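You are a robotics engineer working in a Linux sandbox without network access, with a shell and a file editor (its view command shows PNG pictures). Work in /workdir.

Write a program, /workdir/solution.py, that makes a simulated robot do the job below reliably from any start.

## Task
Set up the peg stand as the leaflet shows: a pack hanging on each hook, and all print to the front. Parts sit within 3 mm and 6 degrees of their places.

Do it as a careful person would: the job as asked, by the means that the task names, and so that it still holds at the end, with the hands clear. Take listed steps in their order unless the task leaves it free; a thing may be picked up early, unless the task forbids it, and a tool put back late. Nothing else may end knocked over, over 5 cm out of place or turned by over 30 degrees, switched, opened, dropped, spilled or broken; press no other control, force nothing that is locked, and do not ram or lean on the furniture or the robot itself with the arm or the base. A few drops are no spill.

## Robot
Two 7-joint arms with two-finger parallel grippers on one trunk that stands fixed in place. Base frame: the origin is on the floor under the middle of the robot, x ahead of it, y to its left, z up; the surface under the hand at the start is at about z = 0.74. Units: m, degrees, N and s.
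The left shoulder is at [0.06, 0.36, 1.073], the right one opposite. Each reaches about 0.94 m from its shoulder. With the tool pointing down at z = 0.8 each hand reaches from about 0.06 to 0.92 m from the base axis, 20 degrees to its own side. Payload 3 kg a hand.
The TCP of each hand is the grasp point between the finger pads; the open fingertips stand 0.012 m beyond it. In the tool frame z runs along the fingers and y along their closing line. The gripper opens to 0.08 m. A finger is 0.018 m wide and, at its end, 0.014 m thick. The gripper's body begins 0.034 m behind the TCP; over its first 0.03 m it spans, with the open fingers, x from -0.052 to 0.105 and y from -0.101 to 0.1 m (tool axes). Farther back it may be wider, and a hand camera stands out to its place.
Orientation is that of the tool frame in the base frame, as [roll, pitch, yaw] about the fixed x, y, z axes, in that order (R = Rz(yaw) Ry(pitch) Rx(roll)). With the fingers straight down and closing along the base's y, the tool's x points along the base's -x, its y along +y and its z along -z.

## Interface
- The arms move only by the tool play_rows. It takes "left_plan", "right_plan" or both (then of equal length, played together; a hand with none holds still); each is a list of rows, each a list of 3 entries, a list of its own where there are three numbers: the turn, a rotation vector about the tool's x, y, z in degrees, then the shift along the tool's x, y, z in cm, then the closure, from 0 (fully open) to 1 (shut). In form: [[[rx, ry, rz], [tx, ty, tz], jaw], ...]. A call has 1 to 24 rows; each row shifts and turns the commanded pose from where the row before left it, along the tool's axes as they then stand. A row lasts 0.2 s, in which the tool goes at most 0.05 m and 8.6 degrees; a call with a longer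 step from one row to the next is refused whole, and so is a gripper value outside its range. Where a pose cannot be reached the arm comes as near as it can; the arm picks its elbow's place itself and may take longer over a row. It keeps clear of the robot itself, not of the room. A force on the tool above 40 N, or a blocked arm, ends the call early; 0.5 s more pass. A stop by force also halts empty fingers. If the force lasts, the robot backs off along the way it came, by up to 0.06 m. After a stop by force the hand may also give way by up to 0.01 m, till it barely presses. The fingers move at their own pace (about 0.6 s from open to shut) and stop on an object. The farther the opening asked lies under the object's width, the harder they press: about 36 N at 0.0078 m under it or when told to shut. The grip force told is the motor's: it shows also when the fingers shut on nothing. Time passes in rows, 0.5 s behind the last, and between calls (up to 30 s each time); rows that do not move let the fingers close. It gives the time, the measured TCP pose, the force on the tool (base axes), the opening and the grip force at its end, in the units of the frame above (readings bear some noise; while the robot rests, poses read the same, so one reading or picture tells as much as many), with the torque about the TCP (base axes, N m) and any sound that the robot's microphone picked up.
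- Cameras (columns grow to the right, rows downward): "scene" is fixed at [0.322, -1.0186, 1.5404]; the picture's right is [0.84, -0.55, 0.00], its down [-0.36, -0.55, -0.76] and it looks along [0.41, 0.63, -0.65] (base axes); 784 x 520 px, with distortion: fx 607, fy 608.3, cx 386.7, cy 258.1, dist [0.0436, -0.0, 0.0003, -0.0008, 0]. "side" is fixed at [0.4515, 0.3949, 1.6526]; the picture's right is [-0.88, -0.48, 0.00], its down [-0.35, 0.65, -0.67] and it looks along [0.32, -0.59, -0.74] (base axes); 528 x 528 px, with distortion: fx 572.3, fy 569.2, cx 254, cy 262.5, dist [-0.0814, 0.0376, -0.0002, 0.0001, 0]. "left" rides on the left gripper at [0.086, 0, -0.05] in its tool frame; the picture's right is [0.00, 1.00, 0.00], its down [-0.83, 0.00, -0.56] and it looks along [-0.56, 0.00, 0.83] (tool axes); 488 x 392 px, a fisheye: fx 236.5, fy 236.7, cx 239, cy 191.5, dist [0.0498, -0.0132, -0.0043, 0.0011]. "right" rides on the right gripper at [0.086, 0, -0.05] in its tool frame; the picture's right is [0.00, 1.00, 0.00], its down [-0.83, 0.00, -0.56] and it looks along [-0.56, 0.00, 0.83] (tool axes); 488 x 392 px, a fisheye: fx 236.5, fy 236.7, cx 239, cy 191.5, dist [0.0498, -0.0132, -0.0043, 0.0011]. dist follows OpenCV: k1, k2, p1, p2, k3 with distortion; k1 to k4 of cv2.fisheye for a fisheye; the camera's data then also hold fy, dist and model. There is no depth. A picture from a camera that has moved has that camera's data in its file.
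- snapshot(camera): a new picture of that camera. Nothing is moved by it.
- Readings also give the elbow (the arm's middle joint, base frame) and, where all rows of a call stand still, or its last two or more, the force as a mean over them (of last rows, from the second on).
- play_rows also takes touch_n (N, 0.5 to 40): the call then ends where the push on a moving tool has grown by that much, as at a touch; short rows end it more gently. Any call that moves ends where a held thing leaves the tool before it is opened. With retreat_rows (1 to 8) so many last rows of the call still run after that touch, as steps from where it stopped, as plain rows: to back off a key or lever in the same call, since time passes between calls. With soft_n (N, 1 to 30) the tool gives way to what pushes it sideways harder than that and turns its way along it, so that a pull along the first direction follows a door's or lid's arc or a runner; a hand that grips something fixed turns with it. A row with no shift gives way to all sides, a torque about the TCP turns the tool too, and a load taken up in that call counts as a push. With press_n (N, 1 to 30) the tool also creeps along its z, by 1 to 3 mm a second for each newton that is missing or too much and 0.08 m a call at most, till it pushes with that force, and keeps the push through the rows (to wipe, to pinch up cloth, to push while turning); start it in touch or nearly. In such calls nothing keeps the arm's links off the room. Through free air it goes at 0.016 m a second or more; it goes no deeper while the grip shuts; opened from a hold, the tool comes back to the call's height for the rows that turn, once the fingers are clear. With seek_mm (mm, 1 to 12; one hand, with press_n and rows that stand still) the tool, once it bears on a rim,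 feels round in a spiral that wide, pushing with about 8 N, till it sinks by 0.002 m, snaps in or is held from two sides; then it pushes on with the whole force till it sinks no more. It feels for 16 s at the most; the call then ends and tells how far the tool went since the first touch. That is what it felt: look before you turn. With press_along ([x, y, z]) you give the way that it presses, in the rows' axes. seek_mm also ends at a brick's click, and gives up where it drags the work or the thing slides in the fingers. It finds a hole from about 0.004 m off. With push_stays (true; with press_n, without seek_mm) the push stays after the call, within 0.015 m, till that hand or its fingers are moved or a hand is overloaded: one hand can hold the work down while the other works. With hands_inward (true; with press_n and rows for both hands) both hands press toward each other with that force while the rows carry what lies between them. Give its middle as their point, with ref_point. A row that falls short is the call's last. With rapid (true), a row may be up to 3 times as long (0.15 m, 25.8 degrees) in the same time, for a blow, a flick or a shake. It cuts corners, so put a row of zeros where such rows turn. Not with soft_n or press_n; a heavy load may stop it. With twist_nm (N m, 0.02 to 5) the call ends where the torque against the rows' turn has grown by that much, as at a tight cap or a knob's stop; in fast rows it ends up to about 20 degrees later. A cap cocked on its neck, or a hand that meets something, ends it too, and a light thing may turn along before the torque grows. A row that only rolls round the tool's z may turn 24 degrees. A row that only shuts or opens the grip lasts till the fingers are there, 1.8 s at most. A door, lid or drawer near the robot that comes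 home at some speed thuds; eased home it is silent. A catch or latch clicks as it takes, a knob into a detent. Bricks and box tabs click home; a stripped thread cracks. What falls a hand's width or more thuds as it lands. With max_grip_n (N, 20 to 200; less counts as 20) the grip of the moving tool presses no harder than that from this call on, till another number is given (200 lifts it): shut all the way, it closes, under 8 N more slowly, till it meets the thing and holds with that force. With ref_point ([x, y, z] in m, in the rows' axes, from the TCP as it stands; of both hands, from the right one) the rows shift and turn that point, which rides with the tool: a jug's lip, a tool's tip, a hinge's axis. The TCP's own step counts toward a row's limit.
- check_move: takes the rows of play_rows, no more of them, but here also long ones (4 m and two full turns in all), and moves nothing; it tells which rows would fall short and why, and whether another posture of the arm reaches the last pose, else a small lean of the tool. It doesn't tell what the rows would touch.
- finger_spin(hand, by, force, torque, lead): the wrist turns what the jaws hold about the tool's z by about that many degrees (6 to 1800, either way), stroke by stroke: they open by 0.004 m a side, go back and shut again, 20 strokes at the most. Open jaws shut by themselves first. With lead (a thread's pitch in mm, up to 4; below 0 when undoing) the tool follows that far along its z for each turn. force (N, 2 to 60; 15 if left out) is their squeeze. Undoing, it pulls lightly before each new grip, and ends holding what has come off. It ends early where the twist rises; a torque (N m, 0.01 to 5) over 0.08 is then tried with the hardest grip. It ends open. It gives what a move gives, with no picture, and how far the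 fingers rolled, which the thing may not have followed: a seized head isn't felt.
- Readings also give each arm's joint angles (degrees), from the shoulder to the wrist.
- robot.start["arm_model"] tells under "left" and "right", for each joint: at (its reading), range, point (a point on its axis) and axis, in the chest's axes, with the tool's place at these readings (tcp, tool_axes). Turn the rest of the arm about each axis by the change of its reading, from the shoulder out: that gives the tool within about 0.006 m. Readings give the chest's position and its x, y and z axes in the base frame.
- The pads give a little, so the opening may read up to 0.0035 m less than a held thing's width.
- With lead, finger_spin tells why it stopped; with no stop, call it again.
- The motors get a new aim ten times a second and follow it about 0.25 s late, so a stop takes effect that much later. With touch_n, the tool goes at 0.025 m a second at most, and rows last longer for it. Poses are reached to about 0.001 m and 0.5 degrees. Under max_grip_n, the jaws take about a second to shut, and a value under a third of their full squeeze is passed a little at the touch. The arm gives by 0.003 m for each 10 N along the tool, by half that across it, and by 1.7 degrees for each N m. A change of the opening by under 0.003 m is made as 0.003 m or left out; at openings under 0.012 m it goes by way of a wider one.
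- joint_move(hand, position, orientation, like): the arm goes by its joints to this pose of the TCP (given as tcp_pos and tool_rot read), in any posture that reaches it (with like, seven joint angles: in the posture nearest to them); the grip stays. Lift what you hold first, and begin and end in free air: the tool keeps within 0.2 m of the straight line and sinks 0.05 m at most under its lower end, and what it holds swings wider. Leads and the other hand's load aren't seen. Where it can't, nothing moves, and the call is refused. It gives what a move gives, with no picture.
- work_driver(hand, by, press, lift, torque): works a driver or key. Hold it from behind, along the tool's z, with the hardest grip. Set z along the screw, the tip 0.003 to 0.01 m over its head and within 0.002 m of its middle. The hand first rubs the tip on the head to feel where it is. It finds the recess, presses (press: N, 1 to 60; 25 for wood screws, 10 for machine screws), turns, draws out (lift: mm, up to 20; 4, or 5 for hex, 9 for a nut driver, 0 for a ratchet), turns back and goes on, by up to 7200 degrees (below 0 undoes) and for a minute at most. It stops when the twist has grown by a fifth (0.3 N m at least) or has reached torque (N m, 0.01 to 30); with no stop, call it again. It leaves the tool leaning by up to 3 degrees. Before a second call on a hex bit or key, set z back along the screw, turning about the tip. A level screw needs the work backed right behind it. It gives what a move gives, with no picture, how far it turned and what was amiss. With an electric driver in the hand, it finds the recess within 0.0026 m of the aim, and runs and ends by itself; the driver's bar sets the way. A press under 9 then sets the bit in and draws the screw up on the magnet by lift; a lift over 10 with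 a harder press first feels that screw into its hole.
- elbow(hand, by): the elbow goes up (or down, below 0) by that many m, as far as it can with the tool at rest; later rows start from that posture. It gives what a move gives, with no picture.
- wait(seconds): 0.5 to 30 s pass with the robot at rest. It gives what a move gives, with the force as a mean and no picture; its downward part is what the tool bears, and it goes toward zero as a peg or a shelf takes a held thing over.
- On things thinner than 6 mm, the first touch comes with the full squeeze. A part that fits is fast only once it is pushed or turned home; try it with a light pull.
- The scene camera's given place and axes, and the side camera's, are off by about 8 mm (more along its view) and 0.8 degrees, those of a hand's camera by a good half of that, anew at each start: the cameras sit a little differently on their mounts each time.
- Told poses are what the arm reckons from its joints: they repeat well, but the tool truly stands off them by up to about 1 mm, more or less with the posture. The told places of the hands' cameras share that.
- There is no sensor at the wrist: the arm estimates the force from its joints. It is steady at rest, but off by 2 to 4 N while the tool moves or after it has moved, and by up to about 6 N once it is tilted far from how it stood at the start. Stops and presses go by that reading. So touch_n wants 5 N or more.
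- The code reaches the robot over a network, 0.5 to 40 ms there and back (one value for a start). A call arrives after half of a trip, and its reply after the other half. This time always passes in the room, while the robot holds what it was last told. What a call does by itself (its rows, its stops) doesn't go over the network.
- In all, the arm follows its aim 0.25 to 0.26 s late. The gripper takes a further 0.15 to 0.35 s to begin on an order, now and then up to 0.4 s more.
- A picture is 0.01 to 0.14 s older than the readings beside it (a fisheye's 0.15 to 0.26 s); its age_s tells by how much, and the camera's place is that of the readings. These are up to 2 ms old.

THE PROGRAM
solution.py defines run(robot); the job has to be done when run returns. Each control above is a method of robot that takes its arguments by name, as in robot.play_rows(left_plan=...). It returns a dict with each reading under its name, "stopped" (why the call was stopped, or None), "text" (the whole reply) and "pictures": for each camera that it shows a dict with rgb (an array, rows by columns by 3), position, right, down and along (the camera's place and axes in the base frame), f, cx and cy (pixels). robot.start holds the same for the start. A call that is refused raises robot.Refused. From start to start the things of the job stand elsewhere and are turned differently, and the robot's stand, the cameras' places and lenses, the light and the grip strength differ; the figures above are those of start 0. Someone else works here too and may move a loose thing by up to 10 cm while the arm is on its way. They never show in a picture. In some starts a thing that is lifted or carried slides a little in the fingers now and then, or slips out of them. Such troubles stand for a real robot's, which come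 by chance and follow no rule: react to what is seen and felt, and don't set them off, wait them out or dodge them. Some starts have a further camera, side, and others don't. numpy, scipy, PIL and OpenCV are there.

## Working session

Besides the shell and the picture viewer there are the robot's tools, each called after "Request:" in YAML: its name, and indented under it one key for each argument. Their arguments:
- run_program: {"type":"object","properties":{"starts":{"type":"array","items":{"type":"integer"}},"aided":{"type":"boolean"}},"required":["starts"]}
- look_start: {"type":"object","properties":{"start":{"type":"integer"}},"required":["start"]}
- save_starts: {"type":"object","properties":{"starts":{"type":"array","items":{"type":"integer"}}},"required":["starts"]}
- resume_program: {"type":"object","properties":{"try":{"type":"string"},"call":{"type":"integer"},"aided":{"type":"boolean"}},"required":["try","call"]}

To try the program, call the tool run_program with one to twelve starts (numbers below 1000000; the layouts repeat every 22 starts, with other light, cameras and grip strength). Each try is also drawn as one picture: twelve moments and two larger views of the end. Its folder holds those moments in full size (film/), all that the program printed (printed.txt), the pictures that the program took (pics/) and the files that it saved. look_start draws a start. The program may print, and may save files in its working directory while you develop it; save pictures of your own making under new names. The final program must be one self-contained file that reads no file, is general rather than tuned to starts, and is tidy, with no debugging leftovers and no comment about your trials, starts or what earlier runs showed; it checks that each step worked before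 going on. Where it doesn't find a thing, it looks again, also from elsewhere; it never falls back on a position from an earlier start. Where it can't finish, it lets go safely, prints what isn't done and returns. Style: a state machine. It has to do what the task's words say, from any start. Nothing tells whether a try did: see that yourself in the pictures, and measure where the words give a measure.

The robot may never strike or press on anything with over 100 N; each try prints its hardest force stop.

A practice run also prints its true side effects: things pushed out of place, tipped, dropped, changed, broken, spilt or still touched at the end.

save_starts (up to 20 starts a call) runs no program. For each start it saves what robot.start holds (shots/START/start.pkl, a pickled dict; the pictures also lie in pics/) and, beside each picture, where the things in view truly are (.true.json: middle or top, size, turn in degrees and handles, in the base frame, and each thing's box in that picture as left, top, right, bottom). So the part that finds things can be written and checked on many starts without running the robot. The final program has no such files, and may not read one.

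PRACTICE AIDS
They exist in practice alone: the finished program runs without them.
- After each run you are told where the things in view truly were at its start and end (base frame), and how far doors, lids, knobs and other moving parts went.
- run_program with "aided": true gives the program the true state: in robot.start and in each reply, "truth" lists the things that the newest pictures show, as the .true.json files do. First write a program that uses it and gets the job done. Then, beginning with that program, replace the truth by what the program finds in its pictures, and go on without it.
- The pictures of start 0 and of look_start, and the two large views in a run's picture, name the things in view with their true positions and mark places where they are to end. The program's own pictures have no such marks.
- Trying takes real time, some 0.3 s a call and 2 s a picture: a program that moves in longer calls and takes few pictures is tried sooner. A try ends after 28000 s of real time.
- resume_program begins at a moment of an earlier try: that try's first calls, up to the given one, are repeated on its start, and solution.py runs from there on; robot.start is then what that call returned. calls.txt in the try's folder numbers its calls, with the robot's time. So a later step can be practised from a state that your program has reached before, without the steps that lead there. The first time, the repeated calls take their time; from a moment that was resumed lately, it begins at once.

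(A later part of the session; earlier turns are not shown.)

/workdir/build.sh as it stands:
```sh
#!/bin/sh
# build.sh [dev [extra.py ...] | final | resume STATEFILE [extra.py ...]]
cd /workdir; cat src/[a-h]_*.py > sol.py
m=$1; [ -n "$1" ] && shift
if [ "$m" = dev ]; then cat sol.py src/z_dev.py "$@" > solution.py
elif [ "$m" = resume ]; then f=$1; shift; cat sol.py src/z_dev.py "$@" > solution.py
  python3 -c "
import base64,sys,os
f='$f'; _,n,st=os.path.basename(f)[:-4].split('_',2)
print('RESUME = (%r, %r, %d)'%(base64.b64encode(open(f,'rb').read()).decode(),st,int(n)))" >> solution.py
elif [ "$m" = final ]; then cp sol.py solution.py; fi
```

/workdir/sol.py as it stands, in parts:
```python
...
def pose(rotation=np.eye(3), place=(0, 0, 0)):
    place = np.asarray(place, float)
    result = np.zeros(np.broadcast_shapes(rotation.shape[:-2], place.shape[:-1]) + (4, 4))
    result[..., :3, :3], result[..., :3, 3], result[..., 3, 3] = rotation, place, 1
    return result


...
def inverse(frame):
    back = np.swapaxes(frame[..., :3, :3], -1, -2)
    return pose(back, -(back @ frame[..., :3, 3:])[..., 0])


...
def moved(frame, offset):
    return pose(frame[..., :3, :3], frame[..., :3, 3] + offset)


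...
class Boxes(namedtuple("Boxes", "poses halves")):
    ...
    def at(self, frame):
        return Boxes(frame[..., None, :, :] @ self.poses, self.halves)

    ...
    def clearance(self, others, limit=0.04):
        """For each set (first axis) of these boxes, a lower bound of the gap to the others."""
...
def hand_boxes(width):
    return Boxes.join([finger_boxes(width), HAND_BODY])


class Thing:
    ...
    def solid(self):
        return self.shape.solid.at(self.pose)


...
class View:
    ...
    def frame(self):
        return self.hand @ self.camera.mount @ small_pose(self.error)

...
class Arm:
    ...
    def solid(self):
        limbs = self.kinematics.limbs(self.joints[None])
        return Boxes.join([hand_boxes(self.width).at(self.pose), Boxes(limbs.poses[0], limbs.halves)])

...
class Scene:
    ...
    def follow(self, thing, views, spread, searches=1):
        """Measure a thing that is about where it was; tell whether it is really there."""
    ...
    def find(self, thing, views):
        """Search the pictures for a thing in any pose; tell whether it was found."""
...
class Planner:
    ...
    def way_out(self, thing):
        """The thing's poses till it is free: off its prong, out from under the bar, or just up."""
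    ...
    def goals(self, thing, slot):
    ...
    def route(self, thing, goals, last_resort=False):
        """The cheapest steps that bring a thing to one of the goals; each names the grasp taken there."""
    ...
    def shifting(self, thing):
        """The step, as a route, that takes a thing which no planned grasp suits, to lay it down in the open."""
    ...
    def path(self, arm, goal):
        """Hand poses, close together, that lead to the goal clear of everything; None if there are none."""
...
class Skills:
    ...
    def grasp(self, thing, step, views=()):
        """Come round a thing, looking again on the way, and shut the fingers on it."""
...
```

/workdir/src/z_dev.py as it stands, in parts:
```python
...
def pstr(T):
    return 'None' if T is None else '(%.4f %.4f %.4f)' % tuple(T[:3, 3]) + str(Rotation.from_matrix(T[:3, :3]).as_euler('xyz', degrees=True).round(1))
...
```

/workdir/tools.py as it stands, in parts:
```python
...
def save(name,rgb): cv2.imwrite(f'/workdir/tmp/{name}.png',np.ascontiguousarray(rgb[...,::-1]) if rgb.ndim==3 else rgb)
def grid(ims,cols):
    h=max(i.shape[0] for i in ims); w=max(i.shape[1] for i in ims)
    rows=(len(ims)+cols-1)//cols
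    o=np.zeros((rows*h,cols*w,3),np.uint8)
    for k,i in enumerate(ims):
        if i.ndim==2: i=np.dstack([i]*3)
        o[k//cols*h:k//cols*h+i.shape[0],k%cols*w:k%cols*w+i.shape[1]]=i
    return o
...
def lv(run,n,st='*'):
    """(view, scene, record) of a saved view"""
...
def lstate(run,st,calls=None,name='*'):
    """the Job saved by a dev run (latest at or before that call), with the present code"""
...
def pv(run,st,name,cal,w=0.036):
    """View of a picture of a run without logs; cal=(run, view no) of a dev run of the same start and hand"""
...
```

Request:
run_program:
  starts: [94,95,96,97,98,99,100,101,102,103,104,105]

```text
start 94: the program ran to its end; ended at 933 s after 592 calls; force stops 0; side effects: none; picture: runs/038_start94/film.png
truly, at the start (base frame, m): display hook middle [0.68, 0.115, 0.785], turned -90.0 degrees; pack of hair pins middle [0.787, -0.565, 0.793], turned -45.0 degrees; display hook middle [0.68, 0.05, 0.785], turned -90.0 degrees; pack of hair ties middle [0.773, -0.684, 0.793], turned -175.0 degrees; display hook middle [0.68, -0.015, 0.785], turned -90.0 degrees; pack of hair clips middle [0.611, -0.417, 0.793], turned -54.0 degrees; header board middle [0.845, 0.08, 0.781], turned -90.0 degrees; peg stand frame middle [0.76, -0.25, 0.848], turned -90.0 degrees
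truly, at the end (base frame, m): display hook middle [0.77, -0.165, 0.899], turned -90.0 degrees; pack of hair pins middle [0.764, -0.165, 0.839], turned -90.0 degrees; display hook middle [0.77, -0.25, 0.899], turned -90.0 degrees; pack of hair ties middle [0.764, -0.25, 0.839], turned -90.0 degrees; display hook middle [0.77, -0.335, 0.899], turned -90.0 degrees; pack of hair clips middle [0.765, -0.335, 0.839], turned -90.0 degrees; header board middle [0.8, -0.25, 0.975], turned -90.0 degrees
PUT: the red pack slipped out of the fingers
PUT: the blue pack slipped out of the fingers
PICK: the blue pack slipped out of the fingers
PUT: the right arm can't get to where it is needed
PICK: the yellow pack slipped out of the fingers
The stand is set up.

start 95: the program ran to its end; ended at 554 s after 375 calls; force stops 0; side effects: none; picture: runs/038_start95/film.png
truly, at the start (base frame, m): display hook middle [0.68, 0.115, 0.785], turned -90.0 degrees; pack of hair pins middle [0.817, -0.567, 0.793], turned -58.0 degrees; display hook middle [0.68, 0.05, 0.785], turned -90.0 degrees; pack of hair ties middle [0.692, -0.638, 0.793], turned -70.0 degrees; display hook middle [0.68, -0.015, 0.785], turned -90.0 degrees; pack of hair clips middle [0.719, -0.525, 0.793], turned -113.0 degrees; header board middle [0.845, 0.08, 0.781], turned -90.0 degrees; peg stand frame middle [0.76, -0.25, 0.848], turned -90.0 degrees
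truly, at the end (base frame, m): display hook middle [0.77, -0.165, 0.899], turned -90.0 degrees; pack of hair pins middle [0.765, -0.165, 0.839], turned -90.0 degrees; display hook middle [0.77, -0.25, 0.899], turned -90.0 degrees; pack of hair ties middle [0.767, -0.251, 0.839], turned -90.0 degrees; display hook middle [0.77, -0.335, 0.899], turned -90.0 degrees; pack of hair clips middle [0.764, -0.335, 0.839], turned -90.0 degrees; header board middle [0.8, -0.25, 0.975], turned -90.0 degrees
The stand is set up.

start 96: the program ran to its end; ended at 612 s after 420 calls; force stops 0; side effects: none; picture: runs/038_start96/film.png
truly, at the start (base frame, m): display hook middle [0.68, 0.215, 0.785], turned -90.0 degrees; pack of hair pins middle [0.804, -0.52, 0.793], turned -131.0 degrees; display hook middle [0.68, 0.15, 0.785], turned -90.0 degrees; pack of hair ties middle [0.616, -0.091, 0.793], turned -146.0 degrees; display hook middle [0.68, 0.085, 0.785], turned -90.0 degrees; pack of hair clips middle [0.881, -0.31, 0.793], turned 105.0 degrees; header board middle [0.845, 0.18, 0.781], turned -90.0 degrees; peg stand frame middle [0.76, -0.15, 0.848], turned -90.0 degrees
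truly, at the end (base frame, m): display hook middle [0.77, -0.065, 0.899], turned -90.0 degrees; pack of hair pins middle [0.765, -0.065, 0.839], turned -90.0 degrees; display hook middle [0.77, -0.15, 0.899], turned -90.0 degrees; pack of hair ties middle [0.764, -0.15, 0.839], turned -90.0 degrees; display hook middle [0.77, -0.235, 0.899], turned -90.0 degrees; pack of hair clips middle [0.765, -0.236, 0.839], turned -90.0 degrees; header board middle [0.8, -0.15, 0.975], turned -90.0 degrees
The stand is set up.

start 97: the program ran to its end; ended at 581 s after 407 calls; force stops 0; side effects: none; picture: runs/038_start97/film.png
truly, at the start (base frame, m): display hook middle [0.68, 0.115, 0.785], turned -90.0 degrees; pack of hair pins middle [0.726, -0.688, 0.793], turned 149.0 degrees; display hook middle [0.68, 0.05, 0.785], turned -90.0 degrees; pack of hair ties middle [0.726, -0.481, 0.793], turned 107.0 degrees; display hook middle [0.68, -0.015, 0.785], turned -90.0 degrees; pack of hair clips middle [0.651, -0.611, 0.793], turned -151.0 degrees; header board middle [0.845, 0.08, 0.781], turned -90.0 degrees; peg stand frame middle [0.76, -0.25, 0.848], turned -90.0 degrees
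truly, at the end (base frame, m): display hook middle [0.77, -0.165, 0.899], turned -90.0 degrees; pack of hair pins middle [0.765, -0.165, 0.839], turned -90.0 degrees; display hook middle [0.77, -0.251, 0.899], turned -90.0 degrees; pack of hair ties middle [0.766, -0.251, 0.839], turned -90.0 degrees; display hook middle [0.77, -0.335, 0.899], turned -90.0 degrees; pack of hair clips middle [0.765, -0.335, 0.839], turned -90.0 degrees; header board middle [0.8, -0.25, 0.975], turned -90.0 degrees
PUT: the yellow pack slipped out of the fingers
The stand is set up.

start 98: the program ran to its end; ended at 651 s after 443 calls; force stops 0; side effects: none; picture: runs/038_start98/film.png
truly, at the start (base frame, m): display hook middle [0.68, 0.115, 0.785], turned -90.0 degrees; pack of hair pins middle [0.632, -0.496, 0.793], turned -39.0 degrees; display hook middle [0.68, 0.05, 0.785], turned -90.0 degrees; pack of hair ties middle [0.564, -0.216, 0.793], turned 95.0 degrees; display hook middle [0.68, -0.015, 0.785], turned -90.0 degrees; pack of hair clips middle [0.579, -0.423, 0.793], turned -3.0 degrees; header board middle [0.845, 0.08, 0.781], turned -90.0 degrees; peg stand frame middle [0.76, -0.25, 0.848], turned -90.0 degrees
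truly, at the end (base frame, m): display hook middle [0.77, -0.165, 0.899], turned -90.0 degrees; pack of hair pins middle [0.766, -0.165, 0.839], turned -90.0 degrees; display hook middle [0.77, -0.25, 0.899], turned -90.0 degrees; pack of hair ties middle [0.765, -0.25, 0.839], turned -90.0 degrees; display hook middle [0.77, -0.335, 0.899], turned -90.0 degrees; pack of hair clips middle [0.765, -0.335, 0.839], turned -91.0 degrees; header board middle [0.802, -0.25, 0.975], turned -90.0 degrees
PICK: the header slipped out of the fingers
HAND_OVER: the header has slid in the fingers
The stand is set up.

start 99: the program ran to its end; ended at 588 s after 397 calls; force stops 0; side effects: none; picture: runs/038_start99/film.png
truly, at the start (base frame, m): display hook middle [0.68, 0.115, 0.785], turned -90.0 degrees; pack of hair pins middle [0.736, -0.46, 0.793], turned 40.0 degrees; display hook middle [0.68, 0.05, 0.785], turned -90.0 degrees; pack of hair ties middle [0.716, -0.715, 0.793], turned -17.0 degrees; display hook middle [0.68, -0.015, 0.785], turned -90.0 degrees; pack of hair clips middle [0.81, -0.527, 0.793], turned -163.0 degrees; header board middle [0.845, 0.08, 0.781], turned -90.0 degrees
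truly, at the end (base frame, m): display hook middle [0.77, -0.165, 0.899], turned -90.0 degrees; pack of hair pins middle [0.765, -0.165, 0.839], turned -90.0 degrees; display hook middle [0.77, -0.249, 0.899], turned -90.0 degrees; pack of hair ties middle [0.766, -0.25, 0.839], turned -90.0 degrees; display hook middle [0.77, -0.334, 0.899], turned -90.0 degrees; pack of hair clips middle [0.766, -0.334, 0.839], turned -90.0 degrees; header board middle [0.8, -0.25, 0.975], turned -90.0 degrees
PUT: the blue pack keeps moving in the hand
The stand is set up.

start 100: the program ran to its end; ended at 608 s after 410 calls; force stops 0; side effects: none; picture: runs/038_start100/film.png
truly, at the start (base frame, m): display hook middle [0.73, 0.115, 0.785], turned -90.0 degrees; pack of hair pins middle [0.791, -0.532, 0.793], turned 144.0 degrees; display hook middle [0.73, 0.05, 0.785], turned -90.0 degrees; pack of hair ties middle [0.608, -0.57, 0.793], turned 163.0 degrees; display hook middle [0.73, -0.015, 0.785], turned -90.0 degrees; pack of hair clips middle [0.667, -0.464, 0.793], turned 28.0 degrees; header board middle [0.895, 0.08, 0.781], turned -90.0 degrees
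truly, at the end (base frame, m): display hook middle [0.82, -0.166, 0.899], turned -90.0 degrees; pack of hair pins middle [0.816, -0.166, 0.839], turned -90.0 degrees; display hook middle [0.82, -0.25, 0.899], turned -90.0 degrees; pack of hair ties middle [0.816, -0.25, 0.839], turned -90.0 degrees; display hook middle [0.82, -0.335, 0.899], turned -90.0 degrees; pack of hair clips middle [0.815, -0.334, 0.839], turned -90.0 degrees; header board middle [0.849, -0.25, 0.975], turned -90.0 degrees
HAND_OVER: the header has slid in the fingers
The stand is set up.

start 101: the program ran to its end; ended at 1265 s after 778 calls; force stops 0; side effects: none; picture: runs/038_start101/film.png
truly, at the start (base frame, m): display hook middle [0.68, 0.165, 0.785], turned -90.0 degrees; pack of hair pins middle [0.811, -0.478, 0.793], turned 90.0 degrees; display hook middle [0.68, 0.1, 0.785], turned -90.0 degrees; pack of hair ties middle [0.62, -0.14, 0.793], turned 62.0 degrees; display hook middle [0.68, 0.035, 0.785], turned -90.0 degrees; pack of hair clips middle [0.652, -0.55, 0.793], turned 1.0 degrees; header board middle [0.845, 0.13, 0.781], turned -90.0 degrees; peg stand frame middle [0.76, -0.2, 0.848], turned -90.0 degrees
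truly, at the end (base frame, m): display hook middle [0.584, -0.14, 0.899], turned -48.0 degrees; pack of hair pins middle [0.597, -0.128, 0.84], turned -34.0 degrees; display hook middle [0.641, -0.204, 0.9], turned -48.0 degrees; pack of hair ties middle [0.595, -0.411, 0.793], turned 0.0 degrees; display hook middle [0.697, -0.267, 0.9], turned -48.0 degrees; pack of hair clips middle [0.652, -0.55, 0.793], turned 1.0 degrees; header board middle [0.845, 0.13, 0.781], turned -90.0 degrees
PUT: the blue pack slipped out of the fingers
PICK: the red pack has moved
PICK: the red pack is stuck
PICK: the red pack is stuck
PICK: the red pack is stuck
PICK: the red pack is stuck
PICK: the red pack is stuck
PICK: the red pack is stuck
PICK: the red pack is stuck
PICK: the red pack is stuck
PICK: the red pack is stuck
PICK: the red pack is stuck
PICK: the red pack is stuck
PICK: the red pack is stuck
PICK: the red pack is stuck
PLAN: there is no way to put the red pack in its place
PICK: the red pack is stuck
PICK: the red pack has moved
PICK: the red pack is stuck
PICK: the red pack is stuck
PICK: the red pack is stuck
PICK: the red pack is stuck
Not in place: red pack, blue pack, yellow pack, header

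start 102: the program ran to its end; ended at 572 s after 392 calls; force stops 0; side effects: none; picture: runs/038_start102/film.png
truly, at the start (base frame, m): display hook middle [0.68, 0.115, 0.785], turned -90.0 degrees; pack of hair pins middle [0.68, -0.64, 0.793], turned 78.0 degrees; display hook middle [0.68, 0.05, 0.785], turned -90.0 degrees; pack of hair ties middle [0.705, -0.564, 0.793], turned 48.0 degrees; display hook middle [0.68, -0.015, 0.785], turned -90.0 degrees; pack of hair clips middle [0.813, -0.632, 0.793], turned -79.0 degrees; header board middle [0.845, 0.08, 0.781], turned -90.0 degrees; peg stand frame middle [0.76, -0.25, 0.848], turned -90.0 degrees
truly, at the end (base frame, m): display hook middle [0.77, -0.165, 0.899], turned -90.0 degrees; pack of hair pins middle [0.765, -0.165, 0.839], turned -90.0 degrees; display hook middle [0.77, -0.25, 0.899], turned -90.0 degrees; pack of hair ties middle [0.764, -0.25, 0.839], turned -90.0 degrees; display hook middle [0.77, -0.335, 0.899], turned -90.0 degrees; pack of hair clips middle [0.767, -0.335, 0.839], turned -90.0 degrees; header board middle [0.8, -0.25, 0.975], turned -90.0 degrees
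PUT: the red pack keeps moving in the hand
The stand is set up.

start 103: the program ran to its end; ended at 497 s after 350 calls; force stops 0; side effects: none; picture: runs/038_start103/film.png
truly, at the start (base frame, m): display hook middle [0.68, 0.065, 0.785], turned -90.0 degrees; pack of hair pins middle [0.725, -0.533, 0.793], turned -33.0 degrees; display hook middle [0.68, 0.0, 0.785], turned -90.0 degrees; pack of hair ties middle [0.563, -0.444, 0.793], turned -107.0 degrees; display hook middle [0.68, -0.065, 0.785], turned -90.0 degrees; pack of hair clips middle [0.602, -0.538, 0.793], turned -74.0 degrees; header board middle [0.845, 0.03, 0.781], turned -90.0 degrees; peg stand frame middle [0.76, -0.3, 0.848], turned -90.0 degrees
truly, at the end (base frame, m): display hook middle [0.77, -0.215, 0.899], turned -90.0 degrees; pack of hair pins middle [0.764, -0.215, 0.839], turned -90.0 degrees; display hook middle [0.77, -0.3, 0.899], turned -90.0 degrees; pack of hair ties middle [0.765, -0.3, 0.839], turned -90.0 degrees; display hook middle [0.77, -0.385, 0.899], turned -90.0 degrees; pack of hair clips middle [0.767, -0.384, 0.839], turned -90.0 degrees; header board middle [0.8, -0.3, 0.975], turned -90.0 degrees
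The stand is set up.

start 104: the program ran to its end; ended at 556 s after 382 calls; force stops 0; side effects: none; picture: runs/038_start104/film.png
truly, at the start (base frame, m): display hook middle [0.68, 0.215, 0.785], turned -90.0 degrees; pack of hair pins middle [0.726, -0.608, 0.793], turned -96.0 degrees; display hook middle [0.68, 0.15, 0.785], turned -90.0 degrees; pack of hair ties middle [0.711, -0.36, 0.793], turned 169.0 degrees; display hook middle [0.68, 0.085, 0.785], turned -90.0 degrees; pack of hair clips middle [0.657, -0.617, 0.793], turned 57.0 degrees; header board middle [0.845, 0.18, 0.781], turned -90.0 degrees; peg stand frame middle [0.76, -0.15, 0.848], turned -90.0 degrees
truly, at the end (base frame, m): display hook middle [0.77, -0.065, 0.899], turned -90.0 degrees; pack of hair pins middle [0.765, -0.065, 0.839], turned -90.0 degrees; display hook middle [0.77, -0.15, 0.899], turned -90.0 degrees; pack of hair ties middle [0.764, -0.15, 0.839], turned -90.0 degrees; display hook middle [0.77, -0.234, 0.899], turned -90.0 degrees; pack of hair clips middle [0.765, -0.234, 0.839], turned -90.0 degrees; header board middle [0.8, -0.15, 0.975], turned -90.0 degrees
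The stand is set up.

start 105: the program ran to its end; ended at 974 s after 457 calls; force stops 0; side effects: none; picture: runs/038_start105/film.png
truly, at the start (base frame, m): display hook middle [0.73, 0.165, 0.785], turned -90.0 degrees; pack of hair pins middle [0.632, -0.421, 0.793], turned -75.0 degrees; display hook middle [0.73, 0.1, 0.785], turned -90.0 degrees; pack of hair ties middle [0.684, -0.517, 0.793], turned 31.0 degrees; display hook middle [0.73, 0.035, 0.785], turned -90.0 degrees; pack of hair clips middle [0.709, -0.43, 0.793], turned -101.0 degrees; header board middle [0.895, 0.13, 0.781], turned -90.0 degrees; peg stand frame middle [0.81, -0.2, 0.848], turned -90.0 degrees
truly, at the end (base frame, m): display hook middle [0.82, -0.199, 0.899], turned -90.0 degrees; pack of hair pins middle [0.632, -0.421, 0.793], turned -75.0 degrees; display hook middle [0.818, 0.042, 0.75], turned -4.0 degrees; pack of hair ties middle [0.684, -0.517, 0.793], turned 31.0 degrees; display hook middle [0.82, -0.286, 0.9], turned -90.0 degrees; pack of hair clips middle [0.709, -0.43, 0.793], turned -101.0 degrees; header board middle [0.893, 0.13, 0.781], turned -90.0 degrees
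PUT: the hook slipped out of the fingers
HAND_OVER: the hook slipped out of the fingers
HAND_OVER: the hook slipped out of the fingers
LAY_ASIDE: the hook slipped out of the fingers
HAND_OVER: the right arm was stopped: stopped in row 10 (left hand): the held thing left the tool; the commanded pose is now the measured one
RECOVER: the hook slipped out of the fingers
PLAN: there is no way to put the hook in its place
PLAN: there is no way to put the hook in its place
Not in place: hook, red pack, blue pack, yellow pack, header
```

View /workdir/runs/038_start101/film.png

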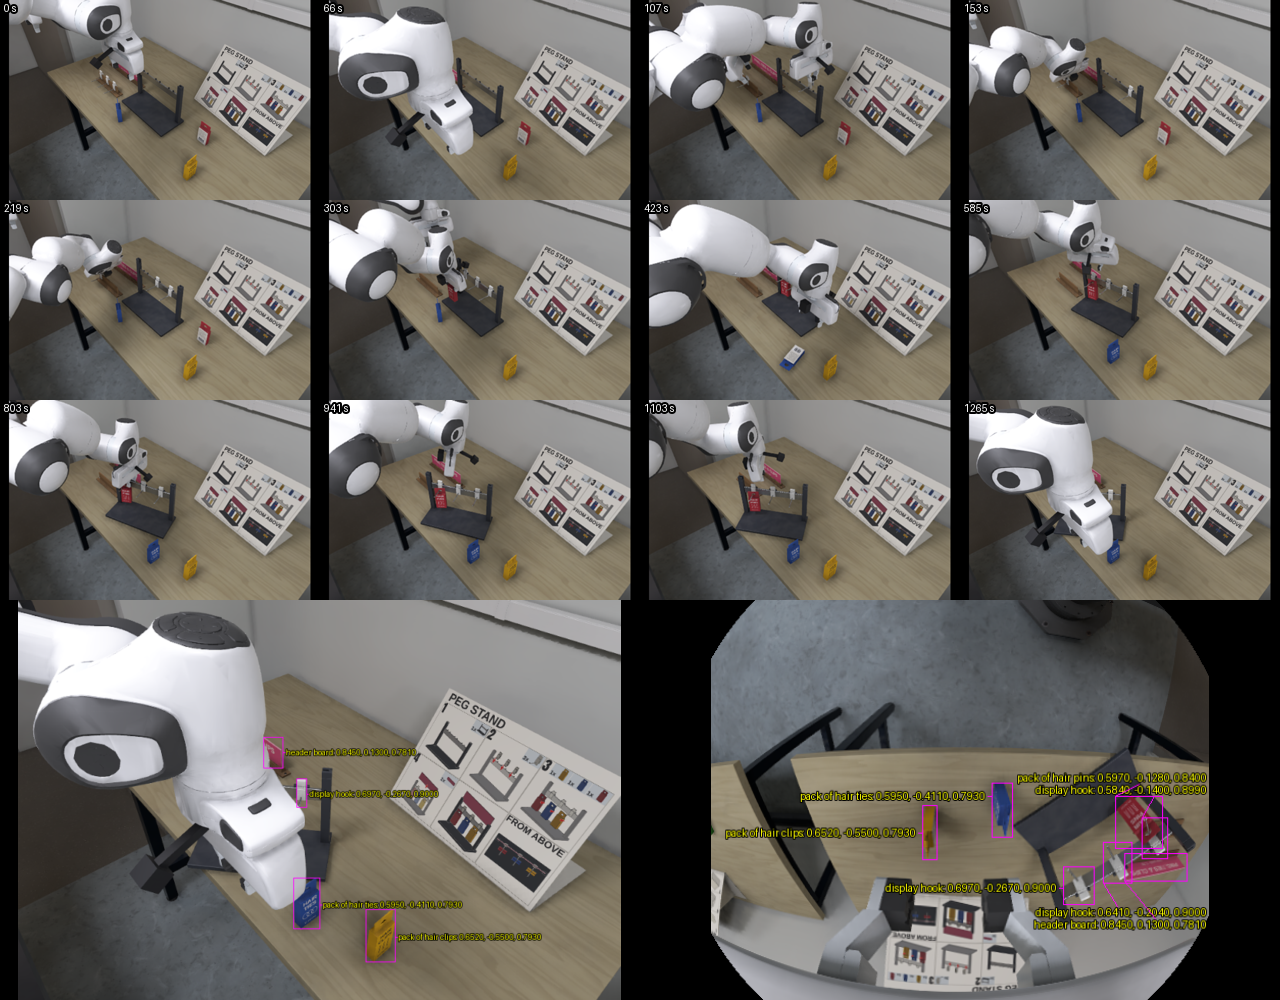

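```bash
cd /workdir && sed -n 225,345p runs/038_start101/calls.txt | awk '{printf "%s:%s:%s ", $1,$2,substr($4,1,4)}'; echo; ls runs/038_start101/pics | grep png | sed 's/.png//' | sed -n 55,100p | tr '\n' ' '
```

```text
225:340.5:play 226:342.6:play 227:343.4:play 228:343.4:snap 229:344.7:play 230:346.2:play 231:346.9:play 232:347.0:snap 233:348.3:play 234:350.1:play 235:352.9:play 236:354.6:play 237:356.1:play 238:357.6:play 239:358.4:play 240:358.4:snap 241:362.5:play 242:363.3:play 243:363.3:snap 244:367.2:play 245:368.0:play 246:368.0:snap 247:376.2:play 248:381.6:play 249:384.9:play 250:385.7:play 251:385.7:snap 252:387.2:play 253:389.3:play 254:390.1:play 255:390.1:snap 256:391.3:play 257:392.9:play 258:393.6:play 259:393.7:snap 260:395.0:play 261:397.1:play 262:399.9:play 263:402.3:play 264:409.0:play 265:413.1:play 266:416.7:play 267:418.2:play 268:421.4:play 269:423.5:play 270:424.2:play 271:424.2:snap 272:427.8:play 273:428.5:play 274:428.5:snap 275:432.7:play 276:433.4:play 277:433.4:snap 278:440.1:play 279:442.4:play 280:443.2:play 281:443.2:snap 282:444.8:play 283:447.0:play 284:447.7:play 285:447.8:snap 286:449.0:play 287:450.5:play 288:451.3:play 289:451.3:snap 290:452.7:play 291:454.6:play 292:457.4:play 293:463.6:play 294:467.8:play 295:468.6:play 296:469.3:play 297:469.4:snap 298:471.9:play 299:473.8:play 300:475.4:play 301:478.5:play 302:479.2:play 303:479.3:snap 304:483.8:play 305:485.8:play 306:491.2:play 307:493.4:play 308:494.1:play 309:494.2:snap 310:497.3:play 311:498.0:play 312:498.1:snap 313:502.2:play 314:502.9:play 315:503.0:snap 316:506.9:play 317:508.1:play 318:508.8:play 319:508.9:snap 320:510.4:play 321:512.3:play 322:513.0:play 323:513.1:snap 324:514.4:play 325:515.9:play 326:516.6:play 327:516.7:snap 328:518.1:play 329:524.1:play 330:526.7:play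 331:528.5:play 332:530.7:play 333:533.9:play 334:536.2:play 335:536.9:play 336:537.7:play 337:537.7:snap 338:541.7:play 339:542.4:play 340:542.5:snap 341:546.2:play 342:548.0:play 343:548.8:play 344:548.8:snap 345:550.3:play 
209_right 213_right 222_right 224_left 227_right 229_left 232_right 234_left 238_right 240_left 247_right 249_left 256_right 260_right 264_right 273_right 276_right 279_right 285_right 289_right 293_right 307_right 310_right 313_right 317_right 322_right 326_right 334_right 341_right 347_right 351_right 354_right 358_right 362_right 366_right 377_right 380_right 384_right 389_right 393_right 403_right 406_right 411_right 415_right 419_right 430_right 
```

```bash
cd /workdir && ./build.sh dev && echo ok
```

```text
ok
```

Request:
run_program:
  starts: [101,105]
  aided: true

```text
start 101: the program ran to its end; ended at 690 s after 450 calls; force stops 0; side effects: none; picture: runs/039_start101/film.png
truly, at the start (base frame, m): display hook middle [0.68, 0.165, 0.785], turned -90.0 degrees; pack of hair pins middle [0.811, -0.478, 0.793], turned 90.0 degrees; display hook middle [0.68, 0.1, 0.785], turned -90.0 degrees; pack of hair ties middle [0.62, -0.14, 0.793], turned 62.0 degrees; display hook middle [0.68, 0.035, 0.785], turned -90.0 degrees; pack of hair clips middle [0.652, -0.55, 0.793], turned 1.0 degrees; header board middle [0.845, 0.13, 0.781], turned -90.0 degrees; peg stand frame middle [0.76, -0.2, 0.848], turned -90.0 degrees
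truly, at the end (base frame, m): display hook middle [0.77, -0.115, 0.899], turned -90.0 degrees; pack of hair pins middle [0.766, -0.115, 0.839], turned -90.0 degrees; display hook middle [0.77, -0.201, 0.899], turned -90.0 degrees; pack of hair ties middle [0.765, -0.201, 0.839], turned -90.0 degrees; display hook middle [0.77, -0.285, 0.899], turned -90.0 degrees; pack of hair clips middle [0.765, -0.285, 0.839], turned -90.0 degrees; header board middle [0.8, -0.2, 0.975], turned -90.0 degrees
PUT: the hook slipped out of the fingers
PUT: the header slipped out of the fingers
PICK: the header has moved
The stand is set up.

start 105: the program ran to its end; ended at 541 s after 381 calls; force stops 0; side effects: none; picture: runs/039_start105/film.png
truly, at the start (base frame, m): display hook middle [0.73, 0.165, 0.785], turned -90.0 degrees; pack of hair pins middle [0.632, -0.421, 0.793], turned -75.0 degrees; display hook middle [0.73, 0.1, 0.785], turned -90.0 degrees; pack of hair ties middle [0.684, -0.517, 0.793], turned 31.0 degrees; display hook middle [0.73, 0.035, 0.785], turned -90.0 degrees; pack of hair clips middle [0.709, -0.43, 0.793], turned -101.0 degrees; header board middle [0.895, 0.13, 0.781], turned -90.0 degrees; peg stand frame middle [0.81, -0.2, 0.848], turned -90.0 degrees
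truly, at the end (base frame, m): display hook middle [0.82, -0.115, 0.899], turned -90.0 degrees; pack of hair pins middle [0.816, -0.115, 0.839], turned -90.0 degrees; display hook middle [0.82, -0.2, 0.899], turned -90.0 degrees; pack of hair ties middle [0.815, -0.2, 0.839], turned -90.0 degrees; display hook middle [0.82, -0.284, 0.899], turned -90.0 degrees; pack of hair clips middle [0.815, -0.284, 0.839], turned -89.0 degrees; header board middle [0.85, -0.2, 0.975], turned -90.0 degrees
The stand is set up.
```

```bash
cd /workdir && ls runs/038_start101/pics | grep png | sed 's/.png//' | sed -n 66,125p | tr '\n' ' '; echo; grep -n "snap" runs/038_start101/calls.txt | awk '{print $1,$2}' | sed -n 66,125p | cut -d: -f2 | tr '\n' ';'; cat > tmp/v.py <<'EOF'
import sys; sys.path.insert(0,'/workdir')
from tools import *
fs=sorted(glob.glob('runs/038_start101/pics/*.png'))
fs=[f for f in fs if 330<int(os.path.basename(f)[:3])<470][:20]
ims=[]
for f in fs:
    im=cv2.resize(cv2.imread(f)[...,::-1].copy(),None,fx=.62,fy=.62,interpolation=cv2.INTER_AREA); cv2.putText(im,os.path.basename(f)[:-4],(5,15),0,.5,(255,255,0),1); ims.append(im)
save('a',grid(ims,5))
EOF
python tmp/v.py
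```

```text
249_left 256_right 260_right 264_right 273_right 276_right 279_right 285_right 289_right 293_right 307_right 310_right 313_right 317_right 322_right 326_right 334_right 341_right 347_right 351_right 354_right 358_right 362_right 366_right 377_right 380_right 384_right 389_right 393_right 403_right 406_right 411_right 415_right 419_right 430_right 433_right 437_right 441_right 445_right 456_right 459_right 463_right 467_right 471_right 482_right 485_right 489_right 493_right 497_right 508_right 511_right 515_right 519_right 524_right 534_right 537_right 541_right 545_right 549_right 560_right 
240 358.4;243 363.3;246 368.0;251 385.7;255 390.1;259 393.7;271 424.2;274 428.5;277 433.4;281 443.2;285 447.8;289 451.3;297 469.4;303 479.3;309 494.2;312 498.1;315 503.0;319 508.9;323 513.1;327 516.7;337 537.7;340 542.5;344 548.8;348 553.0;352 556.7;362 574.5;365 579.2;369 588.0;373 592.5;377 596.0;387 615.9;390 620.4;394 629.5;398 633.8;402 637.4;412 658.1;415 663.0;419 669.1;423 673.3;427 676.9;437 697.5;440 702.4;444 712.3;448 716.5;452 720.1;462 740.9;465 745.8;469 753.5;473 757.9;477 761.5;487 777.5;490 782.1;494 788.3;498 792.5;502 796.1;512 816.8;515 821.8;519 829.2;523 833.9;527 837.4;
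```

View /workdir/tmp/a.png

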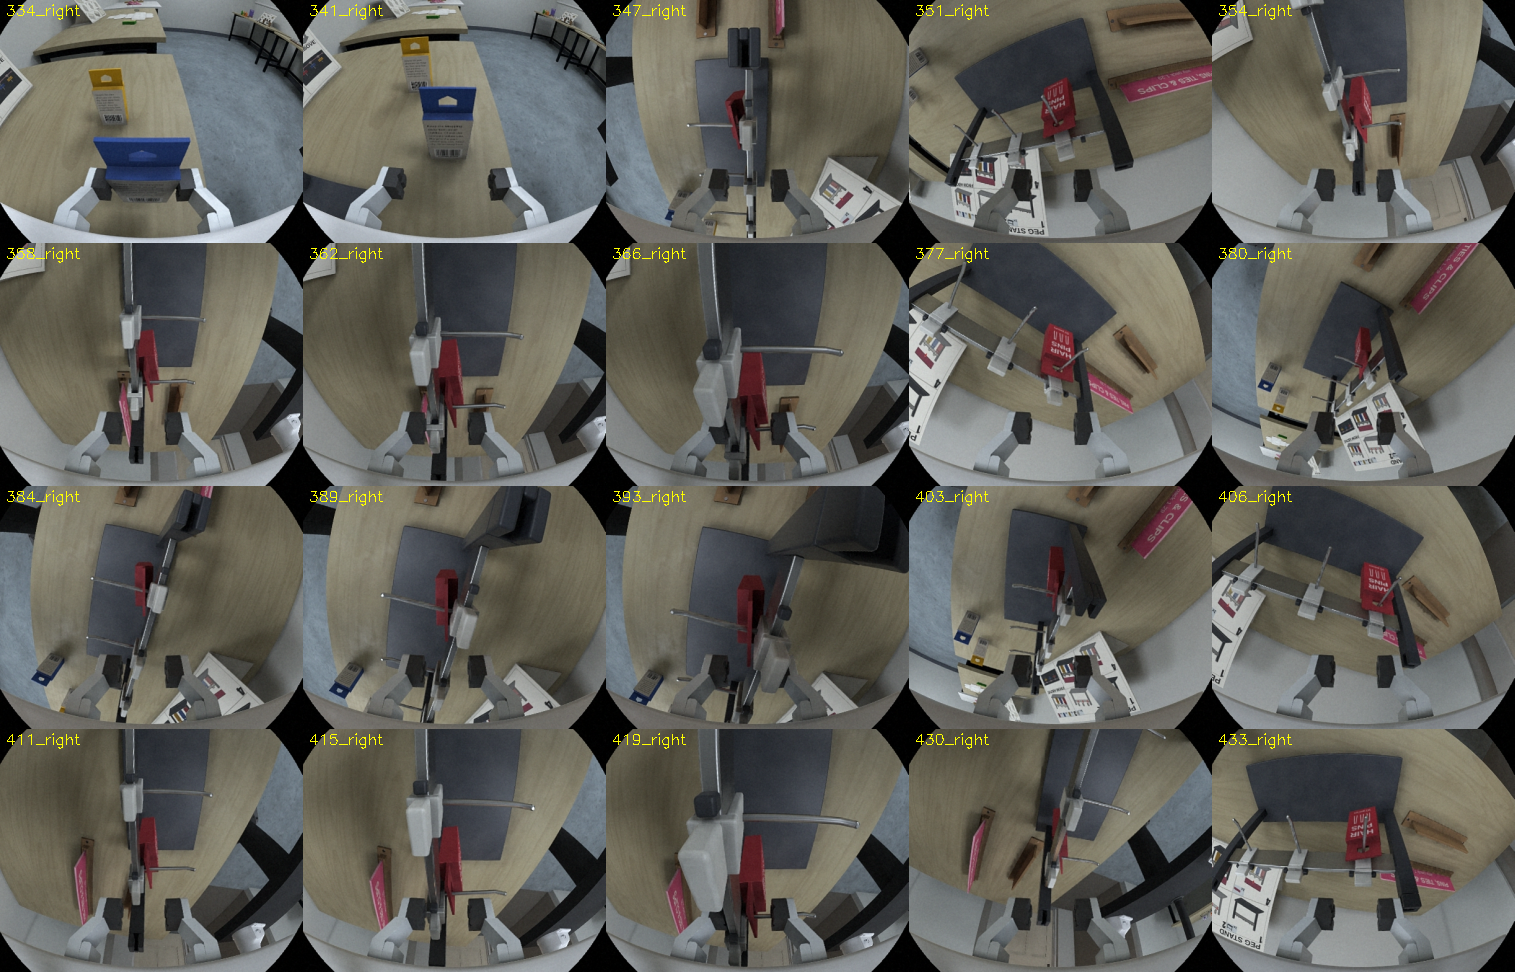

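```bash
cd /workdir && cat > tmp/v.py <<'EOF'
import sys; sys.path.insert(0,'/workdir')
from tools import *
run,st,a,b=sys.argv[1:5]; step=int(sys.argv[5]) if len(sys.argv)>5 else 1
fs=sorted(glob.glob('runs/%03d_start%s/pics/*.png'%(int(run),st)))
fs=[f for f in fs if int(a)<=int(os.path.basename(f).split('_')[0])<=int(b)][::step][:20]
ims=[]
for f in fs:
    im=cv2.resize(cv2.imread(f)[...,::-1].copy(),None,fx=.62,fy=.62,interpolation=cv2.INTER_AREA); cv2.putText(im,os.path.basename(f)[:-4],(5,15),0,.5,(255,255,0),1); ims.append(im)
save('a',grid(ims,5))
EOF
cp tmp/v.py sheet.py; python sheet.py 38 101 232 326
```

```text
(no output)
```

View /workdir/tmp/a.png

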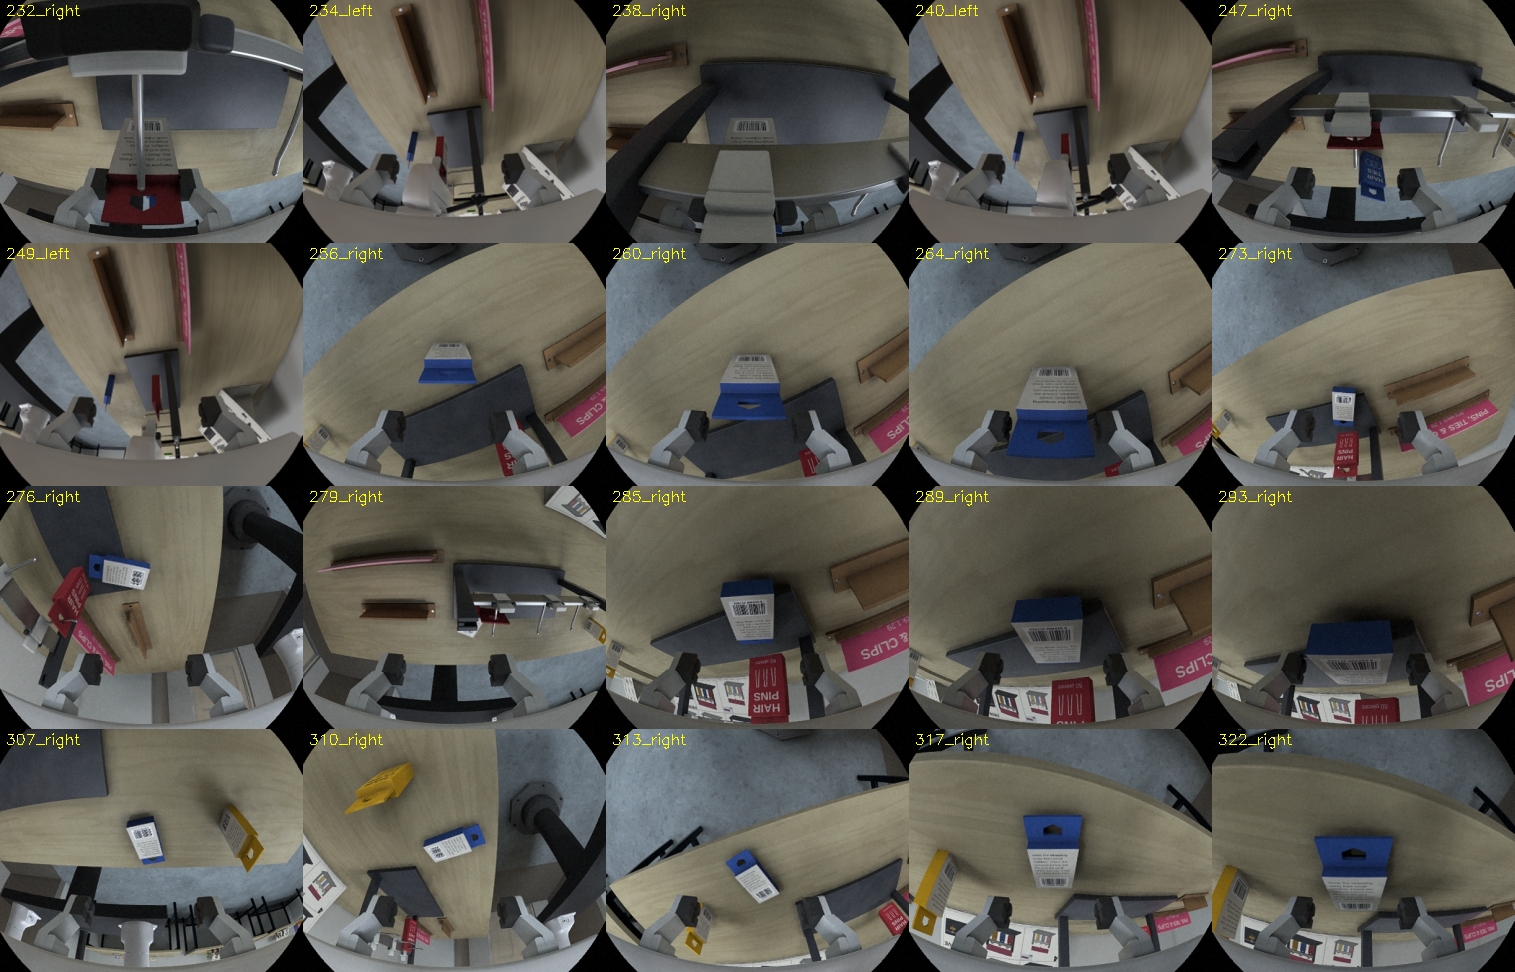

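```bash
cd /workdir && sed -n 88,118p src/b_shapes.py; grep -n "HAND_BODY" -B1 -A12 src/b_shapes.py | sed -n 1,32p | cut -d- -f2-; grep -n "PLAN\|CHECK" runs/039_start101/log.txt | sed -n 10,20p; grep -n "follow blue" runs/039_start101/log.txt | head -2 | cut -c1-100
```

```text
BASE_TOP = 12
BAR_TOP = 164
POST_TOP = 216
SLOT_FLOOR = 200.4
RACK_PITCH = 65
RACK_TOP = 50
PRONG_DROP = 21.8
PRONG_REACH = 67.5
PRONG_SAG = 1.2
PACK_HEIGHT = 106.2
HOLE_MIDDLE = 91.3
HANG_HEIGHT = 96.2
HOLE_TOP = 98.5
PACK_AHEAD = 35
HEADER_HALF = 140
HEADER_HEIGHT = 70
HOLDER_FLOOR = 6
HOLDER_TOP = 21

LYING = [about(Y, 90), about(Y, -90), about(X, 90), about(X, -90)]

FRAME = Shape(
    [(box((-110.4, 30), 150.2, (5.4, BASE_TOP)), "dark"), (box(3.1, 127.6, (136.3, BAR_TOP)), None)]
    + [(part, "dark") for side in (-1, 1) for part in (
        box(7.6, (127.6 * side, 146.8 * side), (BASE_TOP, SLOT_FLOOR)),
        box((2.3, 7.6), (127.6 * side, 146.8 * side), (SLOT_FLOOR, POST_TOP)),
        box((-7.6, -2.3), (127.6 * side, 146.8 * side), (SLOT_FLOOR, POST_TOP)),
        box(2.3, (140.5 * side, 146.8 * side), (SLOT_FLOOR, POST_TOP)))]
    + [(box(3, (10.9 * side, 16.5 * side), (BAR_TOP, 171.5), shift(0, k * HOOK_PITCH, 0)), "dark")
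       for k in (-1, 0, 1) for side in (-1, 1)],
    spacing=2.5, points=1200)
FINGER_HALF = 9
159:HAND_BODY = Boxes.join([
    box(25, 102, (-46, -33)), box(33, 104, (-112, -46)), box((-55, -28), 24, (-100, -54)),
    box((28, 90), 14, (-95, -62)), box(22, 22, (-26, 2), shift(86, 0, -50) @ about(Y, -34.25)),
    box(45, 24, (-260, -112)), box(35, 35, (-260, -112)), box(24, 45, (-260, -112))])


def finger_boxes(width):
    """The fingers in the tool's frame, the jaws being that far apart."""
    inner = width / 2 / MM
    return Boxes.join(part for side in (-1, 1) for part in (
        box(FINGER_HALF, (side * inner, side * (inner + 14)), (-10, FINGERTIP)),
        box(10.5, (side * (inner + 1), side * (inner + 21)), (-22, -10)),
        box(10.5, (side * (inner + 8), side * (inner + 28)), (-36, -22))))
-
def hand_boxes(width):
175:    return Boxes.join([finger_boxes(width), HAND_BODY])


class Thing:
    """A thing in the room; its pose is None while its place is not known."""

    def __init__(self, name, shape):
        self.name, self.shape = name, shape
        self.pose = self.last_pose = self.carrier = None
        self.is_dim = False

    def lose(self):
        if self.pose is not None:
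115: 308.7 #202 PLAN ('red pack', 0) cpu 54
128: 339.9 #223 CHECK ('red pack', 0) cpu 58
133: 341.5 #227 PLAN ('blue pack', 1) cpu 59
140: 371.0 #244 PLAN ('blue pack', 1) cpu 60
153: 402.8 #265 CHECK ('blue pack', 1) cpu 64
158: 404.3 #269 PLAN ('yellow pack', 2) cpu 65
165: 436.6 #287 PLAN ('yellow pack', 2) cpu 66
174: 470.6 #309 CHECK ('yellow pack', 2) cpu 69
179: 472.1 #313 PLAN ('header', None) cpu 69
187: 504.3 #331 PLAN ('header', None) cpu 73
196: 539.3 #353 PLAN ('header', None) cpu 76
136: 357.1 #233    follow blue pack [64] True [1.99] moved [ 0.4  0.2  0.7  0.   0.  -0. ] ERR [0.2 
137: 361.4 #237    follow blue pack [65, 64] True [1.99] moved [ 0.  -0.   0.1 -0.1 -0.1 -0. ] ERR [
```

```bash
cd /workdir && cat > t_r101.py <<'EOF'
from tools import *
import sol as S
def V(n,w=.061): return pv(38,101,n+'_right',(39,64),w)[0]
m,job=lstate(39,101,227,'plan'); sc=job.scene; F=sc.frame.pose; red,blue=sc.packs[:2]
def rel(T): return m.pstr(S.inverse(F)@T)
_,s2,_=lv(39,64,101); r2,b2=s2.packs[:2]
b2.pose=None; vs=[V(n) for n in ('273','276','279')]; s2.find(b2,vs); print('blue',rel(b2.pose))
for ns in (['273','276','279'],['285'],['289'],['293'],['307','310','313'],['347'],['351','354']):
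    vs=[V(n) for n in ns]; p=r2.pose; ok=s2.follow(r2,vs,S.FREE); print(ns,ok,rel(r2.pose),'hand',rel(vs[0].hand), 'gap',(S.hand_boxes(.061).at(vs[0].hand).clearance(r2.shape.solid.at(red.pose))*1e3).round(1)); 
    if ns==['351','354']: back=r2.pose
    r2.pose=p
blue.pose=b2.pose
print(job.planner.route(blue,job.planner.goals(blue,1)))
st=job.planner.shifting(blue)[0]; h=blue.pose@st.grasp.pose; print('hand',rel(h))
for p in job.planner.way_out(blue): 
    hh=S.moved(h,(p-blue.pose)[:3,3]); print(rel(p),'hand gap',(m.hand_boxes(.045).at(hh).clearance(red.solid)*1e3).round(1),'thing gap',(blue.shape.solid.at(p).clearance(red.solid)*1e3).round(1))
pickle.dump(back,open('tmp/back.pkl','wb'))
EOF
python t_r101.py
```

```text
blue (-0.1429 0.1203 0.0225)[-131.7  -89.8  -72.7]
['273', '276', '279'] True (-0.0349 0.0865 0.0460)[-0.2 -1.5 -5.9] hand (-0.2171 0.1785 0.2016)[-179.7  -10.   160. ] gap [40.]
['285'] True (-0.0340 0.0863 0.0462)[-0.3 -1.8 -5.7] hand (-0.1311 0.1169 0.0938)[-180.    15.2  150. ] gap [40.]
['289'] True (-0.0344 0.0864 0.0461)[-0.1 -1.6 -5.5] hand (-0.1204 0.1114 0.0596)[-179.4   15.1  149.7] gap [29.7]
['293'] True (-0.0343 0.0862 0.0460)[-0.1 -2.1 -5.4] hand (-0.1162 0.1079 0.0358)[-179.4   15.1  149.7] gap [26.]
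['307', '310', '313'] True (-0.0123 0.0726 0.0494)[-11.    7.8   6.8] hand (-0.1179 -0.2045 0.1769)[-179.8   10.4    0.2] gap [40.]
['347'] True (-0.0075 0.0705 0.0358)[-6.7 -5.7  2.8] hand (0.0021 0.0553 0.2179)[-179.4  -14.9   89.9] gap [40.]
['351', '354'] True (-0.0120 0.0685 0.0482)[-5.8  2.1  1.5] hand (-0.0562 0.0828 0.2466)[-179.8    9.8  160. ] gap [40.]
   0.0 #0    route NONE
None
   0.0 #0    shifting ('right', '(0.6817 -0.0917 0.7771)[180.  15. 150.]', 'w 47', 'y[14  0 27] from[ 96  -3 -26] cam[ -3  -1 -10]')
hand (-0.1181 0.1093 0.0360)[-179.9   15.1  150.1]
(-0.1429 0.1203 0.0225)[-131.7  -89.8  -72.7] hand gap [28.2] thing gap [19.8]
(-0.1429 0.1203 0.0645)[-131.7  -89.8  -72.7] hand gap [28.8] thing gap [-6.3]
```

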